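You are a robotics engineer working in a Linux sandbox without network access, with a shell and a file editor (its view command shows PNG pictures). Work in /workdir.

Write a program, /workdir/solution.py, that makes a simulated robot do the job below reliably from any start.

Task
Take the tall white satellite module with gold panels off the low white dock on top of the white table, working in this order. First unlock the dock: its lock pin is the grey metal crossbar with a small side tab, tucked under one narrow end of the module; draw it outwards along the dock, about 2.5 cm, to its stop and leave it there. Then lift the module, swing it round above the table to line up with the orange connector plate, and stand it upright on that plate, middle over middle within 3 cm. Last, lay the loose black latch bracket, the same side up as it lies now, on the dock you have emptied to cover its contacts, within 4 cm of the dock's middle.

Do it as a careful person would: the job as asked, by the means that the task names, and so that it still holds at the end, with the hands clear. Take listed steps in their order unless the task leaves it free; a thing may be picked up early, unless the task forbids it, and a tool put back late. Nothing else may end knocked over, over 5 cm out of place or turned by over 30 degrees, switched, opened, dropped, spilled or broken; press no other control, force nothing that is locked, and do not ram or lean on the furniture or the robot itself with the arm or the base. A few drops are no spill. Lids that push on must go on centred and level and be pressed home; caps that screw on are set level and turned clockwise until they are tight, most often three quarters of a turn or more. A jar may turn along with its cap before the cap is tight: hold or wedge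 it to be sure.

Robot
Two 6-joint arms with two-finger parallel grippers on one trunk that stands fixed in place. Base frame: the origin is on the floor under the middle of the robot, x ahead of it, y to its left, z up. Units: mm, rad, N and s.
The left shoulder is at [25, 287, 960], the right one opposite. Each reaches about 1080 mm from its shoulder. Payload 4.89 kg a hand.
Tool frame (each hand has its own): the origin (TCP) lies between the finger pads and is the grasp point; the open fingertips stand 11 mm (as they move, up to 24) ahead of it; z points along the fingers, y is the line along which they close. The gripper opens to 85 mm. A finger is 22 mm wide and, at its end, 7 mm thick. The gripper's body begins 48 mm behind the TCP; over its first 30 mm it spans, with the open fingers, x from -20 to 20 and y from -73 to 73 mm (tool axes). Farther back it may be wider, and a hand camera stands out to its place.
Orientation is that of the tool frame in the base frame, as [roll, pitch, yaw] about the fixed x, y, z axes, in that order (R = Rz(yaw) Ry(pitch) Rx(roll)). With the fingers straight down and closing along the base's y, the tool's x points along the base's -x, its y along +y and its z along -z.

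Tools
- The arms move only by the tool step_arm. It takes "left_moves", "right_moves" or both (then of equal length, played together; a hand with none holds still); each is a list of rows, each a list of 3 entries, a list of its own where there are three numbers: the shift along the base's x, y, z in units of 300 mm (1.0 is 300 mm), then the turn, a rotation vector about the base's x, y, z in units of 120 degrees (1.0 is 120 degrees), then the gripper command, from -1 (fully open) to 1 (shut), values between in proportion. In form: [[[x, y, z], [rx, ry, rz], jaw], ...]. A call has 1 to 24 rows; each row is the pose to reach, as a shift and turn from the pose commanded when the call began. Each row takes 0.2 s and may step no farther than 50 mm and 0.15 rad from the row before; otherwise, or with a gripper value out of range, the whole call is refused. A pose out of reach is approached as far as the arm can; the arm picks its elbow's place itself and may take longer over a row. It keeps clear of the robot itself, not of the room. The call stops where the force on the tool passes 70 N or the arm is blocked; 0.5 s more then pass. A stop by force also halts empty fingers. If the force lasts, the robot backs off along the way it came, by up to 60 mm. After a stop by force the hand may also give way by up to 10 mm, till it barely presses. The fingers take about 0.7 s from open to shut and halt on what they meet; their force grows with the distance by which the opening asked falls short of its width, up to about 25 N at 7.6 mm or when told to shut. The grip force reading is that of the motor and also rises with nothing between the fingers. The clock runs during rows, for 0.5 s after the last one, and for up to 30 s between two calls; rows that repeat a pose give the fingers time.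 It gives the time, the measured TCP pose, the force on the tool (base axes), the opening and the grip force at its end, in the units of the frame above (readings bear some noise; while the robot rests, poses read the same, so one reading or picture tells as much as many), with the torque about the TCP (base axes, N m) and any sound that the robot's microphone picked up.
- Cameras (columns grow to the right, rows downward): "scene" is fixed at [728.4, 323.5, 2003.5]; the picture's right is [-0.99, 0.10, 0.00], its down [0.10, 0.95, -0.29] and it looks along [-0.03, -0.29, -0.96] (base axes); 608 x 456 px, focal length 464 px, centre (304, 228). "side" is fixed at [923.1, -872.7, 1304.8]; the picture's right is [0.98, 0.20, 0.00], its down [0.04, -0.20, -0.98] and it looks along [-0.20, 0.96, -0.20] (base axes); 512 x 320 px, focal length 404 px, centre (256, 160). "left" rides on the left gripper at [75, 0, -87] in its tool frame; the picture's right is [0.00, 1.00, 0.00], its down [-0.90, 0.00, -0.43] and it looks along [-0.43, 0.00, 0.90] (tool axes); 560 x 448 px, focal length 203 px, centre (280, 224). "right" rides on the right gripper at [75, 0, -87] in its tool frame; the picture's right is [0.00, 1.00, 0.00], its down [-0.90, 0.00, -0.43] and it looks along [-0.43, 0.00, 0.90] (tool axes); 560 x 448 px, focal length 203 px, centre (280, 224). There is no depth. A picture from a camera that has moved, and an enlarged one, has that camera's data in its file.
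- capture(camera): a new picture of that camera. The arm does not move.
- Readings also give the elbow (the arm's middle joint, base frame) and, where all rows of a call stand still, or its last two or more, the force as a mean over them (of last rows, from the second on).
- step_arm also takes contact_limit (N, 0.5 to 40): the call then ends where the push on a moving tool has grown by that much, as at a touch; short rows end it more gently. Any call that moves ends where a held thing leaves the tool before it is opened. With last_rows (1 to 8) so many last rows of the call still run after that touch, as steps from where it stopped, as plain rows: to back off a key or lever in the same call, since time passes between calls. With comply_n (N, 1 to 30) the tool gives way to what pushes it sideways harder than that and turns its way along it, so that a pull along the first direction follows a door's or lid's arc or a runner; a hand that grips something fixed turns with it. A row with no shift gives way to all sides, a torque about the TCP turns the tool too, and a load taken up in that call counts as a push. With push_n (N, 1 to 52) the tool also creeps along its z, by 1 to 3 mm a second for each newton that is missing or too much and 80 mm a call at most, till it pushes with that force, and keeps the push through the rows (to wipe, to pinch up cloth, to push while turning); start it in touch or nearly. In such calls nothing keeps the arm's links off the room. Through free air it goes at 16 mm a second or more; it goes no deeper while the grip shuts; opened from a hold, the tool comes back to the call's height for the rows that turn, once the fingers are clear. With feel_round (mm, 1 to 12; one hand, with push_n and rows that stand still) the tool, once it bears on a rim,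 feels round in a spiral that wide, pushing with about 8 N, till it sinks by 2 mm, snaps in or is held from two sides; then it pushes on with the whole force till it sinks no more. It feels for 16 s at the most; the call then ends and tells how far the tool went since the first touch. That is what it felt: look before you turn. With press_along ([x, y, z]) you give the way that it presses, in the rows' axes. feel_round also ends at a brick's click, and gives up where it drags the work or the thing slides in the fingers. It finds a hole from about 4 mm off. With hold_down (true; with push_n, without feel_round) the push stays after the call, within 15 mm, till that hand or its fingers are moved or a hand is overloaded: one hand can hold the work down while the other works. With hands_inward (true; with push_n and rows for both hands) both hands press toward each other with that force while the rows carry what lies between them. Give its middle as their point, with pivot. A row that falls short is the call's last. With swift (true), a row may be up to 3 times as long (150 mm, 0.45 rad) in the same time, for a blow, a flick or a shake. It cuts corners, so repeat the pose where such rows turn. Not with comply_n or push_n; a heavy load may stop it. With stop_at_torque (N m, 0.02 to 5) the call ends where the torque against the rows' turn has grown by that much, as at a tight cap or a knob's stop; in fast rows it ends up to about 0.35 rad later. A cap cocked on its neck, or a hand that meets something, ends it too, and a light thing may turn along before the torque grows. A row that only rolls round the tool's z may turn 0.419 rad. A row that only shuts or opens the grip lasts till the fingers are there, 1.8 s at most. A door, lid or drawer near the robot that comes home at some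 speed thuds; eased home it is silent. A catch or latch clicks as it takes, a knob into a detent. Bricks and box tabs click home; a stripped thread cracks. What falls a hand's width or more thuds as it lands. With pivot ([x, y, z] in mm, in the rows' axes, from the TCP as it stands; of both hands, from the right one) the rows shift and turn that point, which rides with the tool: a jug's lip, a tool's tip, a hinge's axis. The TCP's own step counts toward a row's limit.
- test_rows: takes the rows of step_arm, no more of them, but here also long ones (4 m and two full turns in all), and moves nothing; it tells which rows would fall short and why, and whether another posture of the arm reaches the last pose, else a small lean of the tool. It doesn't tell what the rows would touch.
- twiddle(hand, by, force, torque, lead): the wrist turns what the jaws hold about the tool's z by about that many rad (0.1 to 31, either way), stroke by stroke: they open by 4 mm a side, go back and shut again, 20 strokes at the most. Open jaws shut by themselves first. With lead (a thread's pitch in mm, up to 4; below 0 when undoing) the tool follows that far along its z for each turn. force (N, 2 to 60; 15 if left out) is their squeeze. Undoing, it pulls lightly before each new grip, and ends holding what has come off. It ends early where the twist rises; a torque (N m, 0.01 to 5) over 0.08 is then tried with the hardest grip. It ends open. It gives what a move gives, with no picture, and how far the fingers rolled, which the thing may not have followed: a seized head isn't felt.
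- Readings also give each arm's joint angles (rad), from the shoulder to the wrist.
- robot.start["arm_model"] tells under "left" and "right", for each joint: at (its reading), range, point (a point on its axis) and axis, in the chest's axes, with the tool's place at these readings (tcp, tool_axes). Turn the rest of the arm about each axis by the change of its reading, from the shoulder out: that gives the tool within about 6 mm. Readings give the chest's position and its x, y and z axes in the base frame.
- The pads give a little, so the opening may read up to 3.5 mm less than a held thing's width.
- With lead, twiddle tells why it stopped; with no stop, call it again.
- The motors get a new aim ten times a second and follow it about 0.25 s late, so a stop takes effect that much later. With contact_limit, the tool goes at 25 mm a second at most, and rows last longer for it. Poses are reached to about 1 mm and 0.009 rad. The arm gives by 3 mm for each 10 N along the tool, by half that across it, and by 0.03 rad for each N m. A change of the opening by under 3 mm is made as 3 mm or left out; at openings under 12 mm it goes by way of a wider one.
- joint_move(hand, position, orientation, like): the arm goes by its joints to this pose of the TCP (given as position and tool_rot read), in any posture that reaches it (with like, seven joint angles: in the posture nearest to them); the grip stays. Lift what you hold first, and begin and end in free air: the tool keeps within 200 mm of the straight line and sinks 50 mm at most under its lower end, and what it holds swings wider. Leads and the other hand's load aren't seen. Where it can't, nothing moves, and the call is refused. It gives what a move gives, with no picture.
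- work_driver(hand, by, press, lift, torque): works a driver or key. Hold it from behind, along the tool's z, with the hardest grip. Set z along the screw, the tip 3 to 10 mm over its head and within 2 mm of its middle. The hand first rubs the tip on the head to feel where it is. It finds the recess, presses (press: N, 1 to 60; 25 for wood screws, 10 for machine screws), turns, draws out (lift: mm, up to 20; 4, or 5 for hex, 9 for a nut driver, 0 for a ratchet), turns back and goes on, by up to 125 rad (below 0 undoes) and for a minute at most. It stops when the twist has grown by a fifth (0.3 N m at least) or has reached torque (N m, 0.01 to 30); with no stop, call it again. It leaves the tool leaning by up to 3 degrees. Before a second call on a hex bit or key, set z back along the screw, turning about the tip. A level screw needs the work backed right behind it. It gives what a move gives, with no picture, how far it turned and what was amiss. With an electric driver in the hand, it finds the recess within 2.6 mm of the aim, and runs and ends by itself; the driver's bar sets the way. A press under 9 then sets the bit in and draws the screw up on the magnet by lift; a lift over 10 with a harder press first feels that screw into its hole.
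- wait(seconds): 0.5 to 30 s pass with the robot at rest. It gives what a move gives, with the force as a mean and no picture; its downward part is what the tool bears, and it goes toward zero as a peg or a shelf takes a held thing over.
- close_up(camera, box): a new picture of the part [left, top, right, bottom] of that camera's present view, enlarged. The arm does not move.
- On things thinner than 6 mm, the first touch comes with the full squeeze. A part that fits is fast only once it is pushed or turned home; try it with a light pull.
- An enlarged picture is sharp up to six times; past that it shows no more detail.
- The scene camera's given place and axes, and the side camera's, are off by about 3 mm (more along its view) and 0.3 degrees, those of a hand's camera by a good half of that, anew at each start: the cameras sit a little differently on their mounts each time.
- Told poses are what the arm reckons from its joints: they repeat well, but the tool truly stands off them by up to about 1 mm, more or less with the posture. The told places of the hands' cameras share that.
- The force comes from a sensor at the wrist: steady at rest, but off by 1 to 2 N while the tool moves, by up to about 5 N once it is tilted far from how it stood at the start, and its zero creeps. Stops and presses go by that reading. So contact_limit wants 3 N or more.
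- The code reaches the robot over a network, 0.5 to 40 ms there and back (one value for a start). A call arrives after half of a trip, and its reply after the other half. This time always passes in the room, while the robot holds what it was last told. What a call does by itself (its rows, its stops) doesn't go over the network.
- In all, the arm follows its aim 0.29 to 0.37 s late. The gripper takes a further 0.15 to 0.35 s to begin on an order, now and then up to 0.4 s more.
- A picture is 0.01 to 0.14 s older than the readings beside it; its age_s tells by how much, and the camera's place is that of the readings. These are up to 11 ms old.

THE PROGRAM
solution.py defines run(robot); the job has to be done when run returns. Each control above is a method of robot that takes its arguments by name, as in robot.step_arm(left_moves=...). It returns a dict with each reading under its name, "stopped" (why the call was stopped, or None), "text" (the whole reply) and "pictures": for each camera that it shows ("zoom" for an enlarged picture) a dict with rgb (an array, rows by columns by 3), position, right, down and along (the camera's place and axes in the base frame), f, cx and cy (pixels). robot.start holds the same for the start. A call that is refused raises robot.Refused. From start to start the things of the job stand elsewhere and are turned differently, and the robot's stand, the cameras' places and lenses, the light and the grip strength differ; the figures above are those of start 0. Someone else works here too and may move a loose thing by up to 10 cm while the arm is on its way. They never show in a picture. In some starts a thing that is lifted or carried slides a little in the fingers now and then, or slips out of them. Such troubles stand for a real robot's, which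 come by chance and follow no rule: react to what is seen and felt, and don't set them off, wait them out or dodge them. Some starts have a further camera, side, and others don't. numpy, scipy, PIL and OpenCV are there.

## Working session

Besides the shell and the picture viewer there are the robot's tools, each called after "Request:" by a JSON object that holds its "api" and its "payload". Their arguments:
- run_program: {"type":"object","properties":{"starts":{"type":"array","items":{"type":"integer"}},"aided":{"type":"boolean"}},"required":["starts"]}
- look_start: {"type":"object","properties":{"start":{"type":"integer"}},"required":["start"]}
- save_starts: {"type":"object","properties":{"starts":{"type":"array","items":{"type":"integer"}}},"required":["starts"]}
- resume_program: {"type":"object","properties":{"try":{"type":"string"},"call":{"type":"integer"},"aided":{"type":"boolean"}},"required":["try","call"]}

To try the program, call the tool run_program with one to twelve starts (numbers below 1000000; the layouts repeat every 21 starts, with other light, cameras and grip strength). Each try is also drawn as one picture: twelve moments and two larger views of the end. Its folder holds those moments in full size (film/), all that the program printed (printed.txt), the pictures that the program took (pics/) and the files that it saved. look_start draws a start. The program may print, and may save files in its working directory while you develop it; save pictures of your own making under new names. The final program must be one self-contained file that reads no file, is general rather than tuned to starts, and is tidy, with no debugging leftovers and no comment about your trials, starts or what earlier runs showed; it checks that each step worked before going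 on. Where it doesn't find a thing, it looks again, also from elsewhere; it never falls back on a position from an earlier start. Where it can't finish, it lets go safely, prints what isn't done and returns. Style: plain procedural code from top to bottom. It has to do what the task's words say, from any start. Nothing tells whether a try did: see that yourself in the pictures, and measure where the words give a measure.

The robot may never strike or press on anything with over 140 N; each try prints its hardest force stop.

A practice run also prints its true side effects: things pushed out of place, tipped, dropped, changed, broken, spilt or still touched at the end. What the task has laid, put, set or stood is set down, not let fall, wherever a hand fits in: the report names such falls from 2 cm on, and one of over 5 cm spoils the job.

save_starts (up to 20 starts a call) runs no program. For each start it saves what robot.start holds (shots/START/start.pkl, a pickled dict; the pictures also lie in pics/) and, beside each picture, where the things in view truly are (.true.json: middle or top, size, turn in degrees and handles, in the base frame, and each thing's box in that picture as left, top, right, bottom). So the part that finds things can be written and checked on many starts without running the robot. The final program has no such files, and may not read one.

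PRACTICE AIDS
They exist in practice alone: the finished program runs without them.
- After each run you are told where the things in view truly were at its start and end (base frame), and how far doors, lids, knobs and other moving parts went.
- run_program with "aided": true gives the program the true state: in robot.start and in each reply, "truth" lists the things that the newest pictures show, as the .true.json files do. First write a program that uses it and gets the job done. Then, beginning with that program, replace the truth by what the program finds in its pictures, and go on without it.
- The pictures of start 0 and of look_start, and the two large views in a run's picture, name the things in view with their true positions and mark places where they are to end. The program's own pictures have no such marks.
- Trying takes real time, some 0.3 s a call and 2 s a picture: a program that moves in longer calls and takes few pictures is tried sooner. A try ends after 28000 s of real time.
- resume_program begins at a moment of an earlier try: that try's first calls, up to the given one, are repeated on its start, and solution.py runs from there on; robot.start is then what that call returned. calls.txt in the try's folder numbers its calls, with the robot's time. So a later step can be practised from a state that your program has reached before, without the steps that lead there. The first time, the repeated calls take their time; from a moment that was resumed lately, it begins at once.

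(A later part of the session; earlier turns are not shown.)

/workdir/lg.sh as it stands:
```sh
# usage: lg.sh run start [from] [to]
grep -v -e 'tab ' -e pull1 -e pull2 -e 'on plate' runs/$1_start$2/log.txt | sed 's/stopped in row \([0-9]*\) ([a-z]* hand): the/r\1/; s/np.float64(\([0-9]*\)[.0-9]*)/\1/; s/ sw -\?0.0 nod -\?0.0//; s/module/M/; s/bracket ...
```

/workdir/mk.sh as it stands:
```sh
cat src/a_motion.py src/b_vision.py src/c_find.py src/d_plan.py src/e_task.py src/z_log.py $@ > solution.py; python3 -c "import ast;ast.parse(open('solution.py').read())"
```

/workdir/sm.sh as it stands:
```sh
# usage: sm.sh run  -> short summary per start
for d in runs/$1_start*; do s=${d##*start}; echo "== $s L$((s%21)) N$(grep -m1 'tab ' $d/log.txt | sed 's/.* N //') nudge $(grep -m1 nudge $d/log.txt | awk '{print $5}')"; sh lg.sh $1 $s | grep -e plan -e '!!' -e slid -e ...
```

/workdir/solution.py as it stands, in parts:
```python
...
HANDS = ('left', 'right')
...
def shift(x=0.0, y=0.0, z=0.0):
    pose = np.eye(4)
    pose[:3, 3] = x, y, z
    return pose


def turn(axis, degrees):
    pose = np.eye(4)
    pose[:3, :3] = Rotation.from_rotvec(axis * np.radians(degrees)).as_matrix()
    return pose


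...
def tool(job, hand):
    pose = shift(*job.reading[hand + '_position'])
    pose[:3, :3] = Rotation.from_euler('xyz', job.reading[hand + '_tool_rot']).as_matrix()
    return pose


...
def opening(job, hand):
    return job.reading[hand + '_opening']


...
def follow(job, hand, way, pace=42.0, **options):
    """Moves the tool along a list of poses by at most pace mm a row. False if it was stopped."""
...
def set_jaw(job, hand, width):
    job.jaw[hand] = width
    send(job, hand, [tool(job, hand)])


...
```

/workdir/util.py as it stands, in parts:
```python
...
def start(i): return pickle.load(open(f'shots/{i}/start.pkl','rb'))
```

View /workdir/v/map.png

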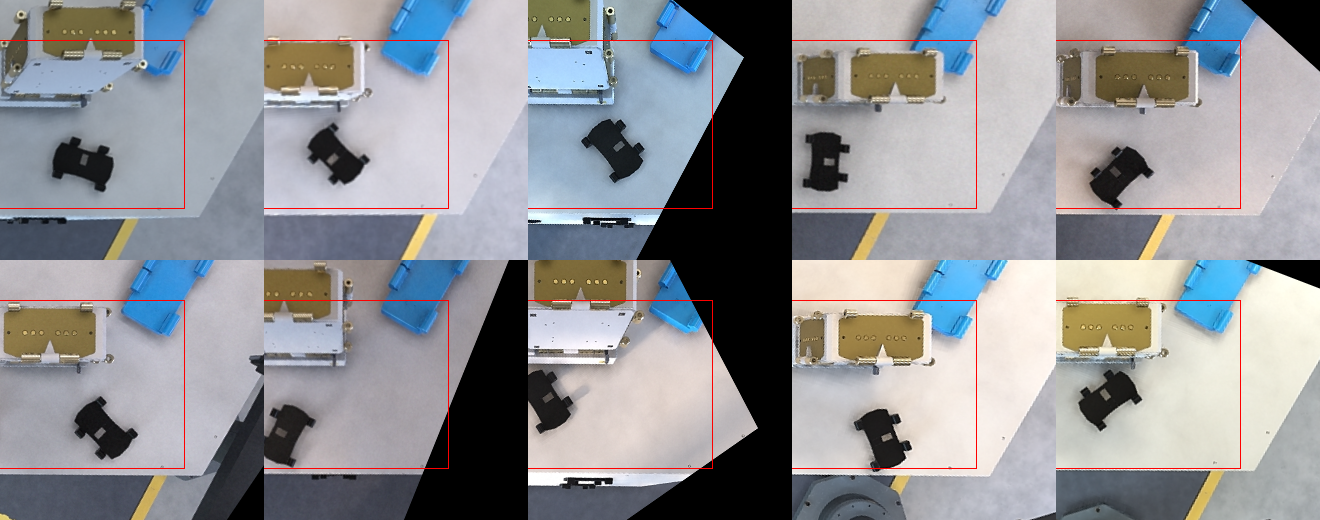

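Request:
{"api": "run_program", "payload": {"starts": [348,349,350,351,352,353,354,355,356,360,339,372]}}

```text
start 348: the program ran to its end; ended at 272 s after 111 calls; force stops 0; side effects: none; picture: runs/049_start348/film.png
truly, at the start (base frame, mm): corner dock lock pin middle [860.0, -317.0, 985.0], slid to 26.0 (shut 0.0, open 26.0); satellite module middle [893.0, -259.0, 1100.0], turned -107.0 degrees; spare connector plate middle [740.0, 140.0, 942.0], turned 145.0 degrees; small latch bracket middle [739.0, -189.0, 930.0], turned -122.0 degrees; corner dock middle [893.0, -259.0, 956.0], turned -107.0 degrees
truly, at the end (base frame, mm): corner dock lock pin middle [852.0, -342.0, 985.0], slid to -0.0 (shut 0.0, open 26.0); satellite module middle [738.0, 142.0, 1089.0], turned -36.0 degrees; spare connector plate middle [740.0, 140.0, 942.0], turned 145.0 degrees; small latch bracket middle [890.0, -262.0, 1005.0], turned 73.0 degrees; corner dock middle [893.0, -259.0, 956.0], turned -107.0 degrees
truly, parts that move: corner dock lock pin slides from 0 (shut) to 26 (open) mm: 26 at the start, -0 to 26 on the way, -0 at the end; corner dock contact block slides from 0 (shut) to 3 (open) mm: -0 at the start, -0 to 1.7 on the way, -0 at the end

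start 349: the program ran to its end; ended at 219 s after 105 calls; force stops 0; side effects: none; picture: runs/049_start349/film.png
truly, at the start (base frame, mm): corner dock lock pin middle [789.0, -529.0, 985.0], slid to 26.0 (shut 0.0, open 26.0); satellite module middle [822.0, -472.0, 1100.0], turned -107.0 degrees; spare connector plate middle [870.0, 78.0, 942.0], turned -178.0 degrees; small latch bracket middle [653.0, -285.0, 930.0], turned 127.0 degrees; corner dock middle [822.0, -472.0, 956.0], turned -107.0 degrees
truly, at the end (base frame, mm): corner dock lock pin middle [781.0, -554.0, 985.0], slid to -0.0 (shut 0.0, open 26.0); satellite module middle [867.0, 77.0, 1089.0], turned 2.0 degrees; spare connector plate middle [869.0, 78.0, 942.0], turned -179.0 degrees; small latch bracket middle [824.0, -473.0, 1005.0], turned 73.0 degrees; corner dock middle [822.0, -472.0, 956.0], turned -107.0 degrees
truly, parts that move: corner dock lock pin slides from 0 (shut) to 26 (open) mm: 26 at the start, -0 to 26 on the way, -0 at the end; corner dock contact block slides from 0 (shut) to 3 (open) mm: -0 at the start, -0 to -0 on the way, -0 at the end

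start 350: the program ran to its end; ended at 408 s after 134 calls; force stops 0; side effects: module tipped; module on the floor; module was dropped, not set down; picture: runs/049_start350/film.png
truly, at the start (base frame, mm): corner dock lock pin middle [860.0, -600.0, 985.0], slid to 26.0 (shut 0.0, open 26.0); satellite module middle [893.0, -542.0, 1100.0], turned -107.0 degrees; spare connector plate middle [853.0, 0.0, 942.0], turned 137.0 degrees; small latch bracket middle [682.0, -434.0, 930.0], turned 137.0 degrees; corner dock middle [893.0, -542.0, 956.0], turned -107.0 degrees
truly, at the end (base frame, mm): corner dock lock pin middle [852.0, -625.0, 985.0], slid to -0.0 (shut 0.0, open 26.0); satellite module middle [353.0, -52.0, 82.0], turned 113.0 degrees; spare connector plate middle [866.0, -3.0, 942.0], turned 139.0 degrees; small latch bracket middle [682.0, -434.0, 930.0], turned 137.0 degrees; corner dock middle [893.0, -542.0, 956.0], turned -107.0 degrees
truly, parts that move: corner dock lock pin slides from 0 (shut) to 26 (open) mm: 26 at the start, -0 to 26 on the way, -0 at the end; corner dock contact block slides from 0 (shut) to 3 (open) mm: -0 at the start, -0 to -0 on the way, -0 at the end
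Stopped: the module was not found. Not done: stand the module on the plate; lay the bracket on the dock; check that the module still stands on the plate

start 351: the program ran to its end; ended at 408 s after 117 calls; force stops 0; side effects: module tipped; module was dropped, not set down; satellite module was let fall 13 cm into its place; picture: runs/049_start351/film.png
truly, at the start (base frame, mm): corner dock lock pin middle [1001.0, -246.0, 985.0], slid to 26.0 (shut 0.0, open 26.0); satellite module middle [1034.0, -189.0, 1100.0], turned -107.0 degrees; spare connector plate middle [942.0, 349.0, 942.0], turned 40.0 degrees; small latch bracket middle [812.0, -115.0, 930.0], turned 178.0 degrees; corner dock middle [1034.0, -189.0, 956.0], turned -107.0 degrees
truly, at the end (base frame, mm): corner dock lock pin middle [993.0, -271.0, 985.0], slid to -0.0 (shut 0.0, open 26.0); satellite module middle [988.0, 89.0, 975.0], turned -144.0 degrees; spare connector plate middle [938.0, 374.0, 942.0], turned 38.0 degrees; small latch bracket middle [812.0, -115.0, 930.0], turned 178.0 degrees; corner dock middle [1034.0, -189.0, 956.0], turned -107.0 degrees
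truly, parts that move: corner dock lock pin slides from 0 (shut) to 26 (open) mm: 26 at the start, -0 to 26 on the way, -0 at the end; corner dock contact block slides from 0 (shut) to 3 (open) mm: -0 at the start, -0 to -0 on the way, -0 at the end
Stopped: the module was not found. Not done: stand the module on the plate; lay the bracket on the dock; check that the module still stands on the plate

start 352: the program ran to its end; ended at 248 s after 105 calls; force stops 0; side effects: none; picture: runs/049_start352/film.png
truly, at the start (base frame, mm): corner dock lock pin middle [860.0, -317.0, 985.0], slid to 26.0 (shut 0.0, open 26.0); satellite module middle [893.0, -259.0, 1100.0], turned -107.0 degrees; spare connector plate middle [752.0, 192.0, 942.0], turned -171.0 degrees; small latch bracket middle [767.0, -157.0, 930.0], turned 16.0 degrees; corner dock middle [893.0, -259.0, 956.0], turned -107.0 degrees
truly, at the end (base frame, mm): corner dock lock pin middle [852.0, -342.0, 985.0], slid to -0.0 (shut 0.0, open 26.0); satellite module middle [752.0, 188.0, 1072.0], turned -171.0 degrees; spare connector plate middle [750.0, 196.0, 942.0], turned -173.0 degrees; small latch bracket middle [893.0, -259.0, 1005.0], turned 73.0 degrees; corner dock middle [893.0, -259.0, 956.0], turned -107.0 degrees
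truly, parts that move: corner dock lock pin slides from 0 (shut) to 26 (open) mm: 26 at the start, -0 to 26 on the way, -0 at the end; corner dock contact block slides from 0 (shut) to 3 (open) mm: -0 at the start, -0 to 1.7 on the way, -0 at the end

start 353: the program ran to its end; ended at 393 s after 113 calls; force stops 0; side effects: module tipped; module on the floor; module was dropped, not set down; picture: runs/049_start353/film.png
truly, at the start (base frame, mm): corner dock lock pin middle [860.0, -388.0, 985.0], slid to 26.0 (shut 0.0, open 26.0); satellite module middle [893.0, -330.0, 1100.0], turned -107.0 degrees; spare connector plate middle [778.0, 210.0, 942.0], turned -43.0 degrees; small latch bracket middle [748.0, -227.0, 930.0], turned 84.0 degrees; corner dock middle [893.0, -330.0, 956.0], turned -107.0 degrees
truly, at the end (base frame, mm): corner dock lock pin middle [852.0, -412.0, 985.0], slid to -0.0 (shut 0.0, open 26.0); satellite module middle [340.0, 850.0, 60.0], turned -145.0 degrees; spare connector plate middle [775.0, 228.0, 942.0], turned -35.0 degrees; small latch bracket middle [748.0, -227.0, 930.0], turned 84.0 degrees; corner dock middle [893.0, -330.0, 956.0], turned -107.0 degrees
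truly, parts that move: corner dock lock pin slides from 0 (shut) to 26 (open) mm: 26 at the start, -0 to 26 on the way, -0 at the end; corner dock contact block slides from 0 (shut) to 3 (open) mm: -0 at the start, -0 to -0 on the way, -0 at the end
Stopped: the module was not found. Not done: stand the module on the plate; lay the bracket on the dock; check that the module still stands on the plate

start 354: the program ran to its end; ended at 255 s after 120 calls; force stops 0; side effects: none; picture: runs/049_start354/film.png
truly, at the start (base frame, mm): corner dock lock pin middle [789.0, 107.0, 985.0], slid to 26.0 (shut 0.0, open 26.0); satellite module middle [822.0, 164.0, 1100.0], turned -107.0 degrees; spare connector plate middle [695.0, 575.0, 942.0], turned -154.0 degrees; small latch bracket middle [554.0, 110.0, 930.0], turned 5.0 degrees; corner dock middle [822.0, 164.0, 956.0], turned -107.0 degrees
truly, at the end (base frame, mm): corner dock lock pin middle [781.0, 82.0, 985.0], slid to -0.0 (shut 0.0, open 26.0); satellite module middle [698.0, 616.0, 1072.0], turned -161.0 degrees; spare connector plate middle [695.0, 625.0, 942.0], turned -161.0 degrees; small latch bracket middle [818.0, 166.0, 1005.0], turned 73.0 degrees; corner dock middle [822.0, 164.0, 956.0], turned -107.0 degrees
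truly, parts that move: corner dock lock pin slides from 0 (shut) to 26 (open) mm: 26 at the start, -0 to 26 on the way, -0 at the end; corner dock contact block slides from 0 (shut) to 3 (open) mm: -0 at the start, -0 to 1.6 on the way, -0 at the end

start 355: the program ran to its end; ended at 199 s after 94 calls; force stops 0; side effects: none; picture: runs/049_start355/film.png
truly, at the start (base frame, mm): corner dock lock pin middle [859.0, 37.0, 985.0], slid to 26.0 (shut 0.0, open 26.0); satellite module middle [892.0, 94.0, 1100.0], turned -107.0 degrees; spare connector plate middle [756.0, 552.0, 942.0], turned -157.0 degrees; small latch bracket middle [783.0, 227.0, 930.0], turned 93.0 degrees; corner dock middle [892.0, 94.0, 956.0], turned -107.0 degrees
truly, at the end (base frame, mm): corner dock lock pin middle [852.0, 12.0, 985.0], slid to -0.0 (shut 0.0, open 26.0); satellite module middle [761.0, 538.0, 1072.0], turned -157.0 degrees; spare connector plate middle [756.0, 552.0, 942.0], turned -157.0 degrees; small latch bracket middle [893.0, 93.0, 1005.0], turned -87.0 degrees; corner dock middle [892.0, 94.0, 956.0], turned -107.0 degrees
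truly, parts that move: corner dock lock pin slides from 0 (shut) to 26 (open) mm: 26 at the start, -0 to 26 on the way, -0 at the end; corner dock contact block slides from 0 (shut) to 3 (open) mm: -0 at the start, -0 to -0 on the way, -0 at the end

start 356: the program ran to its end; ended at 234 s after 109 calls; force stops 0; side effects: none; picture: runs/049_start356/film.png
truly, at the start (base frame, mm): corner dock lock pin middle [859.0, -246.0, 985.0], slid to 26.0 (shut 0.0, open 26.0); satellite module middle [892.0, -189.0, 1100.0], turned -107.0 degrees; spare connector plate middle [902.0, 402.0, 942.0], turned 103.0 degrees; small latch bracket middle [740.0, -175.0, 930.0], turned 110.0 degrees; corner dock middle [892.0, -189.0, 956.0], turned -107.0 degrees
truly, at the end (base frame, mm): corner dock lock pin middle [852.0, -271.0, 985.0], slid to -0.0 (shut 0.0, open 26.0); satellite module middle [903.0, 405.0, 1089.0], turned -77.0 degrees; spare connector plate middle [902.0, 402.0, 942.0], turned 103.0 degrees; small latch bracket middle [894.0, -186.0, 1005.0], turned 73.0 degrees; corner dock middle [892.0, -189.0, 956.0], turned -107.0 degrees
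truly, parts that move: corner dock lock pin slides from 0 (shut) to 26 (open) mm: 26 at the start, -0 to 26 on the way, -0 at the end; corner dock contact block slides from 0 (shut) to 3 (open) mm: -0 at the start, -0 to 1.7 on the way, -0 at the end

start 360: the program ran to its end; ended at 251 s after 114 calls; force stops 0; side effects: none; picture: runs/049_start360/film.png
truly, at the start (base frame, mm): corner dock lock pin middle [1001.0, -246.0, 985.0], slid to 26.0 (shut 0.0, open 26.0); satellite module middle [1034.0, -189.0, 1100.0], turned -107.0 degrees; spare connector plate middle [967.0, 184.0, 942.0], turned -72.0 degrees; small latch bracket middle [832.0, -214.0, 930.0], turned -153.0 degrees; corner dock middle [1034.0, -189.0, 956.0], turned -107.0 degrees
truly, at the end (base frame, mm): corner dock lock pin middle [993.0, -271.0, 985.0], slid to -0.0 (shut 0.0, open 26.0); satellite module middle [980.0, 186.0, 1072.0], turned -72.0 degrees; spare connector plate middle [967.0, 184.0, 942.0], turned -72.0 degrees; small latch bracket middle [1031.0, -188.0, 1005.0], turned -127.0 degrees; corner dock middle [1034.0, -189.0, 956.0], turned -107.0 degrees
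truly, parts that move: corner dock lock pin slides from 0 (shut) to 26 (open) mm: 26 at the start, -0 to 26 on the way, -0 at the end; corner dock contact block slides from 0 (shut) to 3 (open) mm: -0 at the start, -0 to 1.6 on the way, -0 at the end

start 339: the program ran to its end; ended at 276 s after 132 calls; force stops 0; side effects: none; picture: runs/049_start339/film.png
truly, at the start (base frame, mm): corner dock lock pin middle [1001.0, -246.0, 985.0], slid to 26.0 (shut 0.0, open 26.0); satellite module middle [1034.0, -189.0, 1100.0], turned -107.0 degrees; spare connector plate middle [967.0, 184.0, 942.0], turned -72.0 degrees; small latch bracket middle [832.0, -214.0, 930.0], turned -153.0 degrees; corner dock middle [1034.0, -189.0, 956.0], turned -107.0 degrees
truly, at the end (base frame, mm): corner dock lock pin middle [993.0, -271.0, 985.0], slid to -0.0 (shut 0.0, open 26.0); satellite module middle [979.0, 189.0, 1072.0], turned -73.0 degrees; spare connector plate middle [967.0, 184.0, 942.0], turned -72.0 degrees; small latch bracket middle [1032.0, -190.0, 1005.0], turned -126.0 degrees; corner dock middle [1034.0, -189.0, 956.0], turned -107.0 degrees
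truly, parts that move: corner dock lock pin slides from 0 (shut) to 26 (open) mm: 26 at the start, -0 to 26 on the way, -0 at the end; corner dock contact block slides from 0 (shut) to 3 (open) mm: -0 at the start, -0 to 1.7 on the way, -0 at the end

start 372: the program ran to its end; ended at 312 s after 127 calls; force stops 0; side effects: none; picture: runs/049_start372/film.png
truly, at the start (base frame, mm): corner dock lock pin middle [1001.0, -246.0, 985.0], slid to 26.0 (shut 0.0, open 26.0); satellite module middle [1034.0, -189.0, 1100.0], turned -107.0 degrees; spare connector plate middle [942.0, 350.0, 942.0], turned 40.0 degrees; small latch bracket middle [813.0, -115.0, 930.0], turned 178.0 degrees; corner dock middle [1034.0, -189.0, 956.0], turned -107.0 degrees
truly, at the end (base frame, mm): corner dock lock pin middle [993.0, -271.0, 985.0], slid to -0.0 (shut 0.0, open 26.0); satellite module middle [941.0, 347.0, 1089.0], turned -139.0 degrees; spare connector plate middle [942.0, 350.0, 942.0], turned 40.0 degrees; small latch bracket middle [1015.0, -200.0, 1005.0], turned -137.0 degrees; corner dock middle [1034.0, -189.0, 956.0], turned -107.0 degrees
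truly, parts that move: corner dock lock pin slides from 0 (shut) to 26 (open) mm: 26 at the start, -0 to 26 on the way, -0 at the end; corner dock contact block slides from 0 (shut) to 3 (open) mm: -0 at the start, -0 to 1.7 on the way, -0 at the end
```

```bash
cd /workdir; sh sm.sh 049
```

```text
== 339 L3 N36.2  nudge 5.03
42s plan (89, [('r', (35, -40, 24, 0)), ('l', (30, 20, 0, 0))]) None ; 80s wR 1.00 slid [-0.9  0.5 -2.8] -3.30; 108s plan (4, [('l', (30, 20, 0, 0))]) 0 ; 145s wL 1.00 slid [ 1.   4.6 -5.5] 8.80; 186s plan (44, [('r', -45)]) 2 ; 209s    !! R 194.40 r5 held thing L the tool; the commanded pose is now the measured one [-0.01  0.53  1.58  2; 227s plan (50, [('r', -50)]) 2 ; 
== 348 L12 N21.5  nudge 5.33
41s plan (115, [('r', (30, -20, 0, 0)), ('l', (25, 40, 0, 0))]) None ; 91s wR 0.95 slid [-2.8  0.6 -0.2] -0.70; 122s plan (57, [('l', (25, 40, 0, 0))]) 1 ; 174s wL 0.98 slid [ 1.3 -0.3 -2.9] 2.60; 208s plan (0, [('r', 0)]) 13 ; 
== 349 L13 N24.6  nudge 5.09
38s plan (57, [('r', (30, 40, 0, 0))]) 1 ; 90s wR 0.98 slid [-3.1  0.2  0.7] 0.40; 172s plan (0, [('r', 0)]) 13 ; 
== 350 L14 N22.9  nudge 5.09
41s plan (113, [('r', (30, 0, 21, 0)), ('l', (30, 30, 0, 0))]) None ; 100s wR 0.86 slid [ 2.6  5.3 -1.2] 2.20; 133s plan (50, [('l', (30, 30, 0, 0))]) 1 ; 176s wL 0.98 slid [-0.2 -0.6 -1.7] 1.90; 220s plan (50, [('l', (30, 30, 0, 0))]) 1 ; 251s    !! L 4.30 r5 held thing left the tool; the commanded pose is now the measured one [0.35 0.76 0.45 1.82; 253s    !! L 1.40 heard: thud, thud [0.35 0.76 0.45 1.82 1.64 2.63] ; 406s STOPPED the M was not found; 
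== 351 L15 N24.3  nudge 4.99
44s plan (203, [('r', (35, -40, 103, 0)), ('l', (25, -30, 0, 0))]) None ; 92s wR 0.90 slid [ 1.9  6.  -8.1] 5.40; 124s plan (50, [('l', (25, -30, 0, 0))]) 1 ; 162s    !! L 1.70 r17 held thing left the tool; the commanded pose is now the measured one [ 0.14  0.73  0.53 ; 258s inspect askew M L  0.40; 406s STOPPED the M was not found; 
== 352 L16 N22.3  nudge 5.33
44s plan (57, [('r', (30, -20, 0, 0)), ('l', (25, 0, 0, 0))]) None ; 85s wR 0.98 slid [ 0.  -1.7 -0.3] -1.00; 115s plan (1, [('l', (25, 0, 0, 0))]) 0 ; 167s wL 0.73 slid [ 1.7 -0.9 -0.7] -0.30; 203s plan (0, [('r', 0)]) 13 ; 
== 353 L17 N35.7  nudge 4.92
43s plan (51, [('r', (25, 0, 0, 0)), ('l', (25, 0, 0, 0))]) None ; 83s wR 1.00 slid [ 1.3  2.5 -4.6] 4.80; 112s plan (0, [('l', (25, 0, 0, 0))]) 0 ; 141s    !! L 47.80 r11 held thing left the tool; the commanded pose is now the measured one [0.4  0.59 0.68 1.; 143s    !! L 1.30 heard: thud [0.4  0.59 0.68 1.61 1.75 2.03] ; 239s inspect askew M L  0.42; 393s STOPPED the M was not found; 
== 354 L18 N39.8  nudge 4.71
39s plan (0, [('l', (25, 0, 0, 0))]) 0 ; 65s    !! L 59.80 heard: thud r10 held thing left the tool; the commanded pose is now the measured one [-0.31 ; 81s plan (0, [('l', (25, 0, 0, 0))]) 0 ; 110s    !! L 21.10 r10 held thing left the tool; the commanded pose is now the measured one [-0.17  0.02  1.39; 128s plan (0, [('l', (30, 0, 0, 0))]) 0 ; 172s wL 1.00 slid [ 1.8  1.5 -4.5] -1.30; 207s plan (0, [('l', 0)]) 13 ; 
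== 355 L19 N34.7  nudge 4.82
43s plan (0, [('l', (30, 0, 0, 0))]) 0 ; 88s wL 1.00 slid [3.  2.5 0.5] -2.00; 142s plan (54, [('l', 25)]) 6 ; 
== 356 L20 N40.9  nudge 5.28
43s plan (91, [('r', (30, 0, 0, 0)), ('l', (25, 0, 0, 0))]) None ; 84s wR 1.00 slid [ 3.7  4.2 -0.4] -1.70; 112s plan (40, [('l', (25, 0, 0, 0))]) 1 ; 153s wL 1.00 slid [0.9 2.3 2. ] 1.20; 190s plan (1, [('r', 10)]) 13 ; 
== 360 L3 N35.1  nudge 4.93
43s plan (96, [('r', (35, -40, 27, 0)), ('l', (25, 30, 0, 0))]) None ; 83s wR 0.98 slid [ 2.1 -0.1 -0.6] -1.90; 124s plan (4, [('l', (30, 20, 0, 0))]) 0 ; 165s wL 0.98 slid [-5.5  0.4 -0.5] -1.30; 202s plan (44, [('r', -45)]) 2 ; 
== 372 L15 N30.2  nudge 4.81
43s plan (156, [('r', (30, -40, 58, 0)), ('l', (25, -20, 0, 0))]) None ; 81s wR 0.90 slid [ 3.2  2.9 -2.1] -0.10; 107s plan (44, [('l', (25, -20, 0, 0))]) 1 ; 135s    !! L r17 held thing left the tool; ; 156s plan (44, [('l', (25, -20, 0, 0))]) 1 ; 200s wL 0.92 slid [-3.3 -0.9  0.8] 0.60; 240s plan (71, [('r', -35)]) 37 ; 
```

```bash
cd /workdir; sh lg.sh 049 354 7 32; sh lg.sh 049 353 | sed -n '/112s plan/,/143s/p'; sh lg.sh 049 351 | sed -n '/124s plan/,/^17/p';  sh lg.sh 049 350 | sed -n '/176s watch M/,/253s/p' | cut -c1-130
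```

```text
39s plan (0, [('l', (25, 0, 0, 0))]) 0 [692.9 568.0 947.0 yaw -154.2]
52s narrow L | F[2, -1, 2] op 28.0 N 1.9 
55s deep L 1.20 | F[3, 0, 4] op 28.5 N 2.1 r14 force
56s bar shut L -0.90 | F[4, 0, 5] op 24.3 N 39.7 
65s    !! L 59.80 heard: thud r10 held thing left the tool; the commanded pose is now the measured one [-0.31  0.24  1.1   1.54  1.22  0.56] | F[-1, -1, 0] op 0.0 N 
65s release L | F[-1, -1, 0] op 0.0 N 29.7 r10 held 
72s sighting M scene [758.2 384.3 920.0 yaw -120.2] 0.89
78s inspect M L [760.8 384.6 921.5 yaw -119.9 sw 0.1 nod 0.2] 1.00
81s sighting plate scene [689.0 578.4 920.0 yaw -154.3] 0.85
81s plan (0, [('l', (25, 0, 0, 0))]) 0 [692.8 568.1 947.0 yaw -154.3]
97s narrow L | F[3, -1, 2] op 28.0 N 1.3 
99s deep L -4.50 | F[2, -2, 1] op 27.5 N 0.5 r6 force 
100s bar shut L -0.90 | F[1, -2, 3] op 24.3 N 39.6 
110s    !! L 21.10 r10 held thing left the tool; the commanded pose is now the measured one [-0.17  0.02  1.39  1.8   1.61 -1.46] | F[0, 1, 0] op 0.0 N 32.2 stopped 
110s release L | F[0, 1, 0] op 0.0 N 32.2 r10 held 
116s sighting M scene [660.8 420.3 920.0 yaw -89.2] 0.83
124s inspect M L [662.1 418.1 921.0 yaw -89.1 sw 0.2 nod 0.2] 1.00
128s sighting plate scene [690.4 628.6 920.0 yaw -161.1] 0.63
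128s plan (0, [('l', (30, 0, 0, 0))]) 0 [693.1 617.9 947.0 yaw -161.1]
144s narrow L | F[3, 2, 2] op 28.8 N 1.4 
146s deep L -2.00 | F[2, 0, 1] op 28.8 N 1.5 r10 force
147s bar shut L -0.70 | F[3, 1, 3] op 25.3 N 39.8 
172s watch M L [692.8 611.2 982.8 yaw -161.5 sw 0.9 nod -0.1] 1.00 slid [ 1.8  1.5 -4.5] -1.30
172s watch plate L [694.6 627.2 917.5 yaw -161.4 sw -0.0 nod 0.2] 0.59
172s miss L [ -5.9  -3.6 -10.5] 0.00 | F[-1, -1, -13] op 25.3 N 39.4 
174s watch M L [697.1 615.8 972.6 yaw -161.4 sw 0.7 nod -0.2] 0.98 slid [ 1.9  1.1 -4.5] -1.50
112s plan (0, [('l', (25, 0, 0, 0))]) 0 [783.3 223.6 947.0 yaw -43.2]
129s narrow L | F[0, 0, 0] op 27.2 N 0.1 
133s deep L 1.40 | F[0, 1, 0] op 27.2 N 0.3 r15 force
134s bar shut L -0.90 | F[0, 1, 2] op 24.3 N 35.8 
141s    !! L 47.80 r11 held thing left the tool; the commanded pose is now the measured one [0.4  0.59 0.68 1.61 1.75 2.03] | F[0, 0, -1] op 0.0 N 25.7 stopped in ro
141s release L | F[0, 0, -1] op 0.0 N 25.7 r11 held 
143s    !! L 1.30 heard: thud [0.4  0.59 0.68 1.61 1.75 2.03] | F[0, 0, 0] op 47.7 N 0.1 
124s plan (50, [('l', (25, -30, 0, 0))]) 1 [946.0 351.5 964.0 yaw -139.4]
147s narrow L | F[-2, -2, 1] op 27.2 N 0.0 
150s deep L 0.80 | F[-2, -1, 2] op 27.2 N 0.3 r14 force
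152s bar shut L -0.40 | F[-3, 0, 2] op 24.8 N 24.8 
162s    !! L 1.70 r17 held thing left the tool; the commanded pose is now the measured one [ 0.14  0.73  0.53  1.82  1.72 -2.42] | F[-2, -2, 0] op 0.0 N 18.0 stopped
162s release L | F[-2, -2, 0] op 0.0 N 18.0 r17 held 
172s sighting M scene [1035.0 -111.0 926.5 yaw 72.8 sw -1.5 nod 4.7] 0.37
176s watch M L [859.9 -10.0 1010.2 yaw -43.3 sw 12.5 nod -2.5] 0.98 slid [-0.2 -0.6 -1.7] 1.90
176s watch plate L [852.2 -0.6 920.5 yaw 137.2 sw 0.1 nod 0.0] 0.94
176s miss L [-13.1   4.  -16.8] 0.50 | F[-1, 0, -15] op 25.6 N 22.6 
178s watch M L [852.8 1.9 993.4 yaw -42.5 sw 12.6 nod -2.1] 1.00 slid [ 0.5 -0.2 -1.9] 2.20
178s watch plate L [852.3 -1.4 919.9 yaw 137.2 sw -0.1 nod 0.0] 0.71
178s miss L [ 1.7 -0.5 -0.9] -0.30 | F[0, 0, -14] op 25.6 N 23.0 
180s watch M L [853.2 0.2 992.7 yaw -42.6 sw 12.9 nod -2.1] 1.00 slid [ 0.5  0.3 -1.7] 2.30
180s watch plate L [852.4 -1.3 920.0 yaw 137.1 sw -0.1 nod 0.0] 0.74
180s miss L [0.3 0.7 0.1] -0.30 | F[-1, 0, -14] op 25.6 N 22.6 
185s touch L 0.30 | F[0, 0, -13] op 25.6 N 22.9 r12 force
185s watch M L [853.5 1.3 978.7 yaw -42.5 sw 12.5 nod -1.9] 0.98 slid [ 0.8  0.4 -2. ] 2.30
191s watch M L [849.5 -3.4 964.7 yaw -42.9 sw 1.4 nod -0.1] 1.00 slid [ 0.7  1.9 -2. ] 3.00
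191s stood L [-0.7 -4.6 0.7 yaw 0.0 sw 1.4 nod -0.1] | F[-1, -1, -8] op 25.6 N 22.4 r8 force 
195s watch M L [850.8 0.5 989.4 yaw -42.9 sw 13.5 nod -1.4] 1.00 slid [ 0.8  0.2 -2.7] 3.20
195s watch plate L [852.2 -1.2 920.2 yaw 137.2 sw -0.1 nod 0.0] 0.68
195s miss L [4.3 5.4 3.3] 0.10 | F[-1, 0, -14] op 26.0 N 22.5 
196s watch M L [857.7 0.5 993.8 yaw -42.6 sw 13.3 nod -1.6] 1.00 slid [ 0.4 -0.5 -2.6] 2.70
196s watch plate L [852.0 -1.4 920.4 yaw 137.1 sw -0.1 nod 0.2] 0.79
196s miss L [-0.4  0.4 -0.8] -0.30 | F[-1, 0, -15] op 26.0 N 22.4 
201s touch L -0.80 | F[0, 0, -13] op 26.0 N 23.1 r13 force
201s watch M L [856.6 2.7 978.3 yaw -42.0 sw 13.4 nod -1.2] 0.98 slid [ 0.7  0.3 -2.3] 3.20
207s watch M L [854.9 0.2 964.6 yaw -42.1 sw -0.1 nod -0.1] 1.00 slid [ 0.6  0.2 -2.2] 2.80
207s stood L [1.1 2.2 0.3 yaw 0.8 sw -0.1 nod -0.1] | F[-1, 0, -6] op 25.6 N 23.2 r7 force 
207s release L | F[-1, 0, -6] op 25.6 N 23.2 r7 force 
220s inspect M L [866.6 9.7 958.2 yaw -43.2 sw -10.4 nod 0.0] 0.66
220s plan (50, [('l', (30, 30, 0, 0))]) 1 [852.7 -0.7 964.0 yaw -42.9]
237s narrow L | F[-1, 0, -2] op 28.8 N 0.3 
240s deep L 0.90 | F[-2, -1, -2] op 29.2 N 1.4 r13 force
241s bar shut L 0.00 | F[-3, -1, 0] op 26.0 N 22.6 
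251s    !! L 4.30 r5 held thing left the tool; the commanded pose is now the measured one [0.35 0.76 0.45 1.82 1.64 2.63] | F[0, 0
251s release L | F[0, 0, 1] op 0.0 N 16.9 r5 held t
253s    !! L 1.40 heard: thud, thud [0.35 0.76 0.45 1.82 1.64 2.63] | F[0, 0, 0] op 47.7 N 0.2 
```

```bash
cd /workdir; awk '$2>199 && $2<224' runs/049_start350/calls.txt | tr '\n' ';'; cp solution.py /tmp/keep.py; cat > /tmp/dummy.py <<'E'
def run(robot):
    for t in robot.start.get('truth', []):
        if 'module' in t['name'] or 'spare' in t['name']: print(t['name'], t['centre'], t['yaw'], t['tilt'])
    r = robot.capture(camera='scene')
    for t in r.get('truth', []):
        if 'module' in t['name'] or 'spare' in t['name']: print(t['name'], t['centre'], t['yaw'], t['tilt'])
E
cp /tmp/dummy.py solution.py
```

```text
86 201.2 s step_arm;87 201.2 s close_up;88 204.9 s step_arm;89 206.8 s step_arm;90 206.9 s close_up;91 208.7 s step_arm;92 211.5 s step_arm;93 215.3 s step_arm;94 219.8 s step_arm;95 219.8 s close_up;
```

View /workdir/runs/049_start353/film.png

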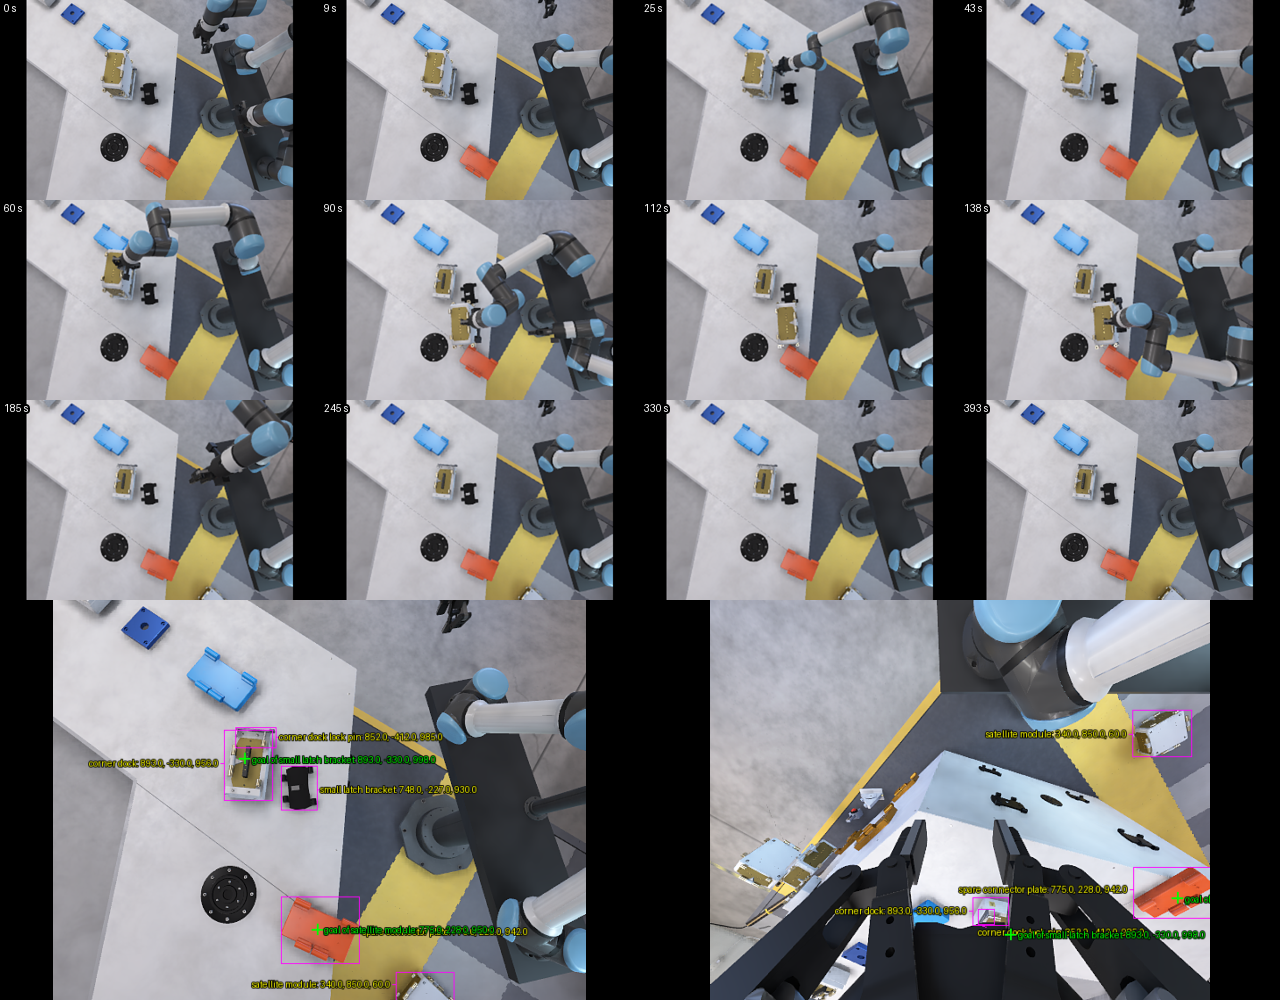

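Request:
{"api": "resume_program", "payload": {"try": "049_start350", "call": 91, "aided": true}}

```text
start 350: the program ran to its end; ended at 209 s after 1 calls; force stops 0; side effects: module is still touched; picture: runs/050_start350/film.png
truly, at the start (base frame, mm): corner dock lock pin middle [860.0, -600.0, 985.0], slid to 26.0 (shut 0.0, open 26.0); satellite module middle [893.0, -542.0, 1100.0], turned -107.0 degrees; spare connector plate middle [853.0, 0.0, 942.0], turned 137.0 degrees; small latch bracket middle [682.0, -434.0, 930.0], turned 137.0 degrees; corner dock middle [893.0, -542.0, 956.0], turned -107.0 degrees
truly, at the end (base frame, mm): corner dock lock pin middle [852.0, -625.0, 985.0], slid to -0.0 (shut 0.0, open 26.0); satellite module middle [854.0, 0.0, 1086.0], turned -43.0 degrees; spare connector plate middle [854.0, 0.0, 942.0], turned 137.0 degrees; small latch bracket middle [682.0, -434.0, 930.0], turned 137.0 degrees; corner dock middle [893.0, -542.0, 956.0], turned -107.0 degrees
truly, parts that move: corner dock lock pin slides from 0 (shut) to 26 (open) mm: 26 at the start, -0 to 26 on the way, -0 at the end
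satellite module [854.0, 0.0, 1086.0] -43.0 4
spare connector plate [854.0, 0.0, 942.0] 137.0 0
satellite module [854.0, 0.0, 1086.0] -43.0 4
spare connector plate [854.0, 0.0, 942.0] 137.0 0
```

Request:
{"api": "resume_program", "payload": {"try": "049_start350", "call": 90, "aided": true}}

```text
start 350: the program ran to its end; ended at 207 s after 1 calls; force stops 0; side effects: module is still touched; picture: runs/051_start350/film.png
truly, at the start (base frame, mm): corner dock lock pin middle [860.0, -600.0, 985.0], slid to 26.0 (shut 0.0, open 26.0); satellite module middle [893.0, -542.0, 1100.0], turned -107.0 degrees; spare connector plate middle [853.0, 0.0, 942.0], turned 137.0 degrees; small latch bracket middle [682.0, -434.0, 930.0], turned 137.0 degrees; corner dock middle [893.0, -542.0, 956.0], turned -107.0 degrees
truly, at the end (base frame, mm): corner dock lock pin middle [852.0, -625.0, 985.0], slid to -0.0 (shut 0.0, open 26.0); satellite module middle [857.0, 1.0, 1089.0], turned -42.0 degrees; spare connector plate middle [854.0, 0.0, 942.0], turned 137.0 degrees; small latch bracket middle [682.0, -434.0, 930.0], turned 137.0 degrees; corner dock middle [893.0, -542.0, 956.0], turned -107.0 degrees
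truly, parts that move: corner dock lock pin slides from 0 (shut) to 26 (open) mm: 26 at the start, -0 to 26 on the way, -0 at the end
satellite module [857.0, 1.0, 1089.0] -42.0 0
spare connector plate [854.0, 0.0, 942.0] 137.0 0
satellite module [857.0, 1.0, 1089.0] -42.0 0
spare connector plate [854.0, 0.0, 942.0] 137.0 0
```

```bash
cd /workdir; sh lg.sh 049 356 | grep -e stood -e release; awk '$2>160 && $2<178' runs/049_start356/calls.txt | tr '\n' ';'; cat > src/x_seat.py <<'E'


def run(robot):
    job = SimpleNamespace(robot=robot, reading=robot.start, lenses={}, jaw=dict.fromkeys(HANDS, 0.0))
    job.reading = robot.wait(seconds=0.5)
    hand = min(HANDS, key=lambda h: opening(job, h))
    def truth():
        T = {t['name']: t for t in robot.capture(camera='scene')['truth']}
        m, p = T['satellite module'], T['spare connector plate']
        axis = turn(Z, m['yaw'])[:3, 1]
        return axis, (np.array(m['centre']) - p['centre']) @ axis, m['centre'][2], m['tilt'], m['yaw'] - p['yaw'], p['centre']
    axis = truth()[0]
    for k in range(12):
        set_jaw(job, hand, 34)
        robot.wait(seconds=1)
        t = truth()
        print(k, np.round(t[1], 1), t[2:])
        if t[3] > 2: break
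        set_jaw(job, hand, 0)
        here = tool(job, hand)
        follow(job, hand, [shift(0, 0, 6) @ here, shift(*(SIGN * 1.2 * axis + 6 * Z)) @ here, shift(*SIGN * 1.2 * axis) @ here], 2)
E
sh mk.sh src/x_seat.py; echo "SIGN=1" >> solution.py
```

```text
94s stood R [-0.8 1.2 0.8 yaw -0.1 sw 0.0 nod 0.1] | F[1, 1, -9] op 24.9 N 40.6 r7 force
94s release R | F[1, 1, -9] op 24.9 N 40.6 r7 force
165s stood L [-2.4 0.7 0.4 yaw 0.2 sw 0.1 nod 0.1] | F[0, 3, -9] op 24.3 N 40.7 r8 force 
165s release L | F[0, 3, -9] op 24.3 N 40.7 r8 force 
78 161.1 s step_arm;79 161.1 s close_up;80 162.7 s step_arm;81 164.8 s step_arm;82 164.8 s close_up;83 168.2 s step_arm;84 170.1 s step_arm;85 174.5 s step_arm;
```

Request:
{"api": "resume_program", "payload": {"try": "049_start356", "call": 82, "aided": true}}

```text
start 356: the program ran to its end; ended at 176 s after 10 calls; force stops 0; side effects: module is still touched; picture: runs/052_start356/film.png
truly, at the start (base frame, mm): corner dock lock pin middle [859.0, -246.0, 985.0], slid to 26.0 (shut 0.0, open 26.0); satellite module middle [892.0, -189.0, 1100.0], turned -107.0 degrees; spare connector plate middle [902.0, 402.0, 942.0], turned 103.0 degrees; small latch bracket middle [740.0, -175.0, 930.0], turned 110.0 degrees; corner dock middle [892.0, -189.0, 956.0], turned -107.0 degrees
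truly, at the end (base frame, mm): corner dock lock pin middle [852.0, -271.0, 985.0], slid to -0.0 (shut 0.0, open 26.0); satellite module middle [905.0, 405.0, 1087.0], turned -77.0 degrees; spare connector plate middle [902.0, 403.0, 944.0], turned 103.0 degrees; small latch bracket middle [740.0, -175.0, 930.0], turned 110.0 degrees; corner dock middle [892.0, -189.0, 956.0], turned -107.0 degrees
truly, parts that move: corner dock lock pin slides from 0 (shut) to 26 (open) mm: 26 at the start, -0 to 26 on the way, -0 at the end
0 1.6 (1089.0, 0, -180.0, [902.0, 402.0, 942.0])
1 3.4 (1087.0, 3, -180.0, [902.0, 403.0, 944.0])
```

```bash
cd /workdir; echo "SIGN=-1" >> solution.py
```

```text
(no output)
```

Request:
{"api": "resume_program", "payload": {"try": "049_start356", "call": 82, "aided": true}}

```text
start 356: the program ran to its end; ended at 176 s after 10 calls; force stops 0; side effects: module is still touched; picture: runs/053_start356/film.png
truly, at the start (base frame, mm): corner dock lock pin middle [859.0, -246.0, 985.0], slid to 26.0 (shut 0.0, open 26.0); satellite module middle [892.0, -189.0, 1100.0], turned -107.0 degrees; spare connector plate middle [902.0, 402.0, 942.0], turned 103.0 degrees; small latch bracket middle [740.0, -175.0, 930.0], turned 110.0 degrees; corner dock middle [892.0, -189.0, 956.0], turned -107.0 degrees
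truly, at the end (base frame, mm): corner dock lock pin middle [852.0, -271.0, 985.0], slid to -0.0 (shut 0.0, open 26.0); satellite module middle [904.0, 405.0, 1087.0], turned -77.0 degrees; spare connector plate middle [902.0, 402.0, 942.0], turned 103.0 degrees; small latch bracket middle [740.0, -175.0, 930.0], turned 110.0 degrees; corner dock middle [892.0, -189.0, 956.0], turned -107.0 degrees
truly, parts that move: corner dock lock pin slides from 0 (shut) to 26 (open) mm: 26 at the start, -0 to 26 on the way, -0 at the end
0 1.6 (1089.0, 0, -180.0, [902.0, 402.0, 942.0])
1 2.6 (1087.0, 3, -180.0, [902.0, 402.0, 942.0])
```

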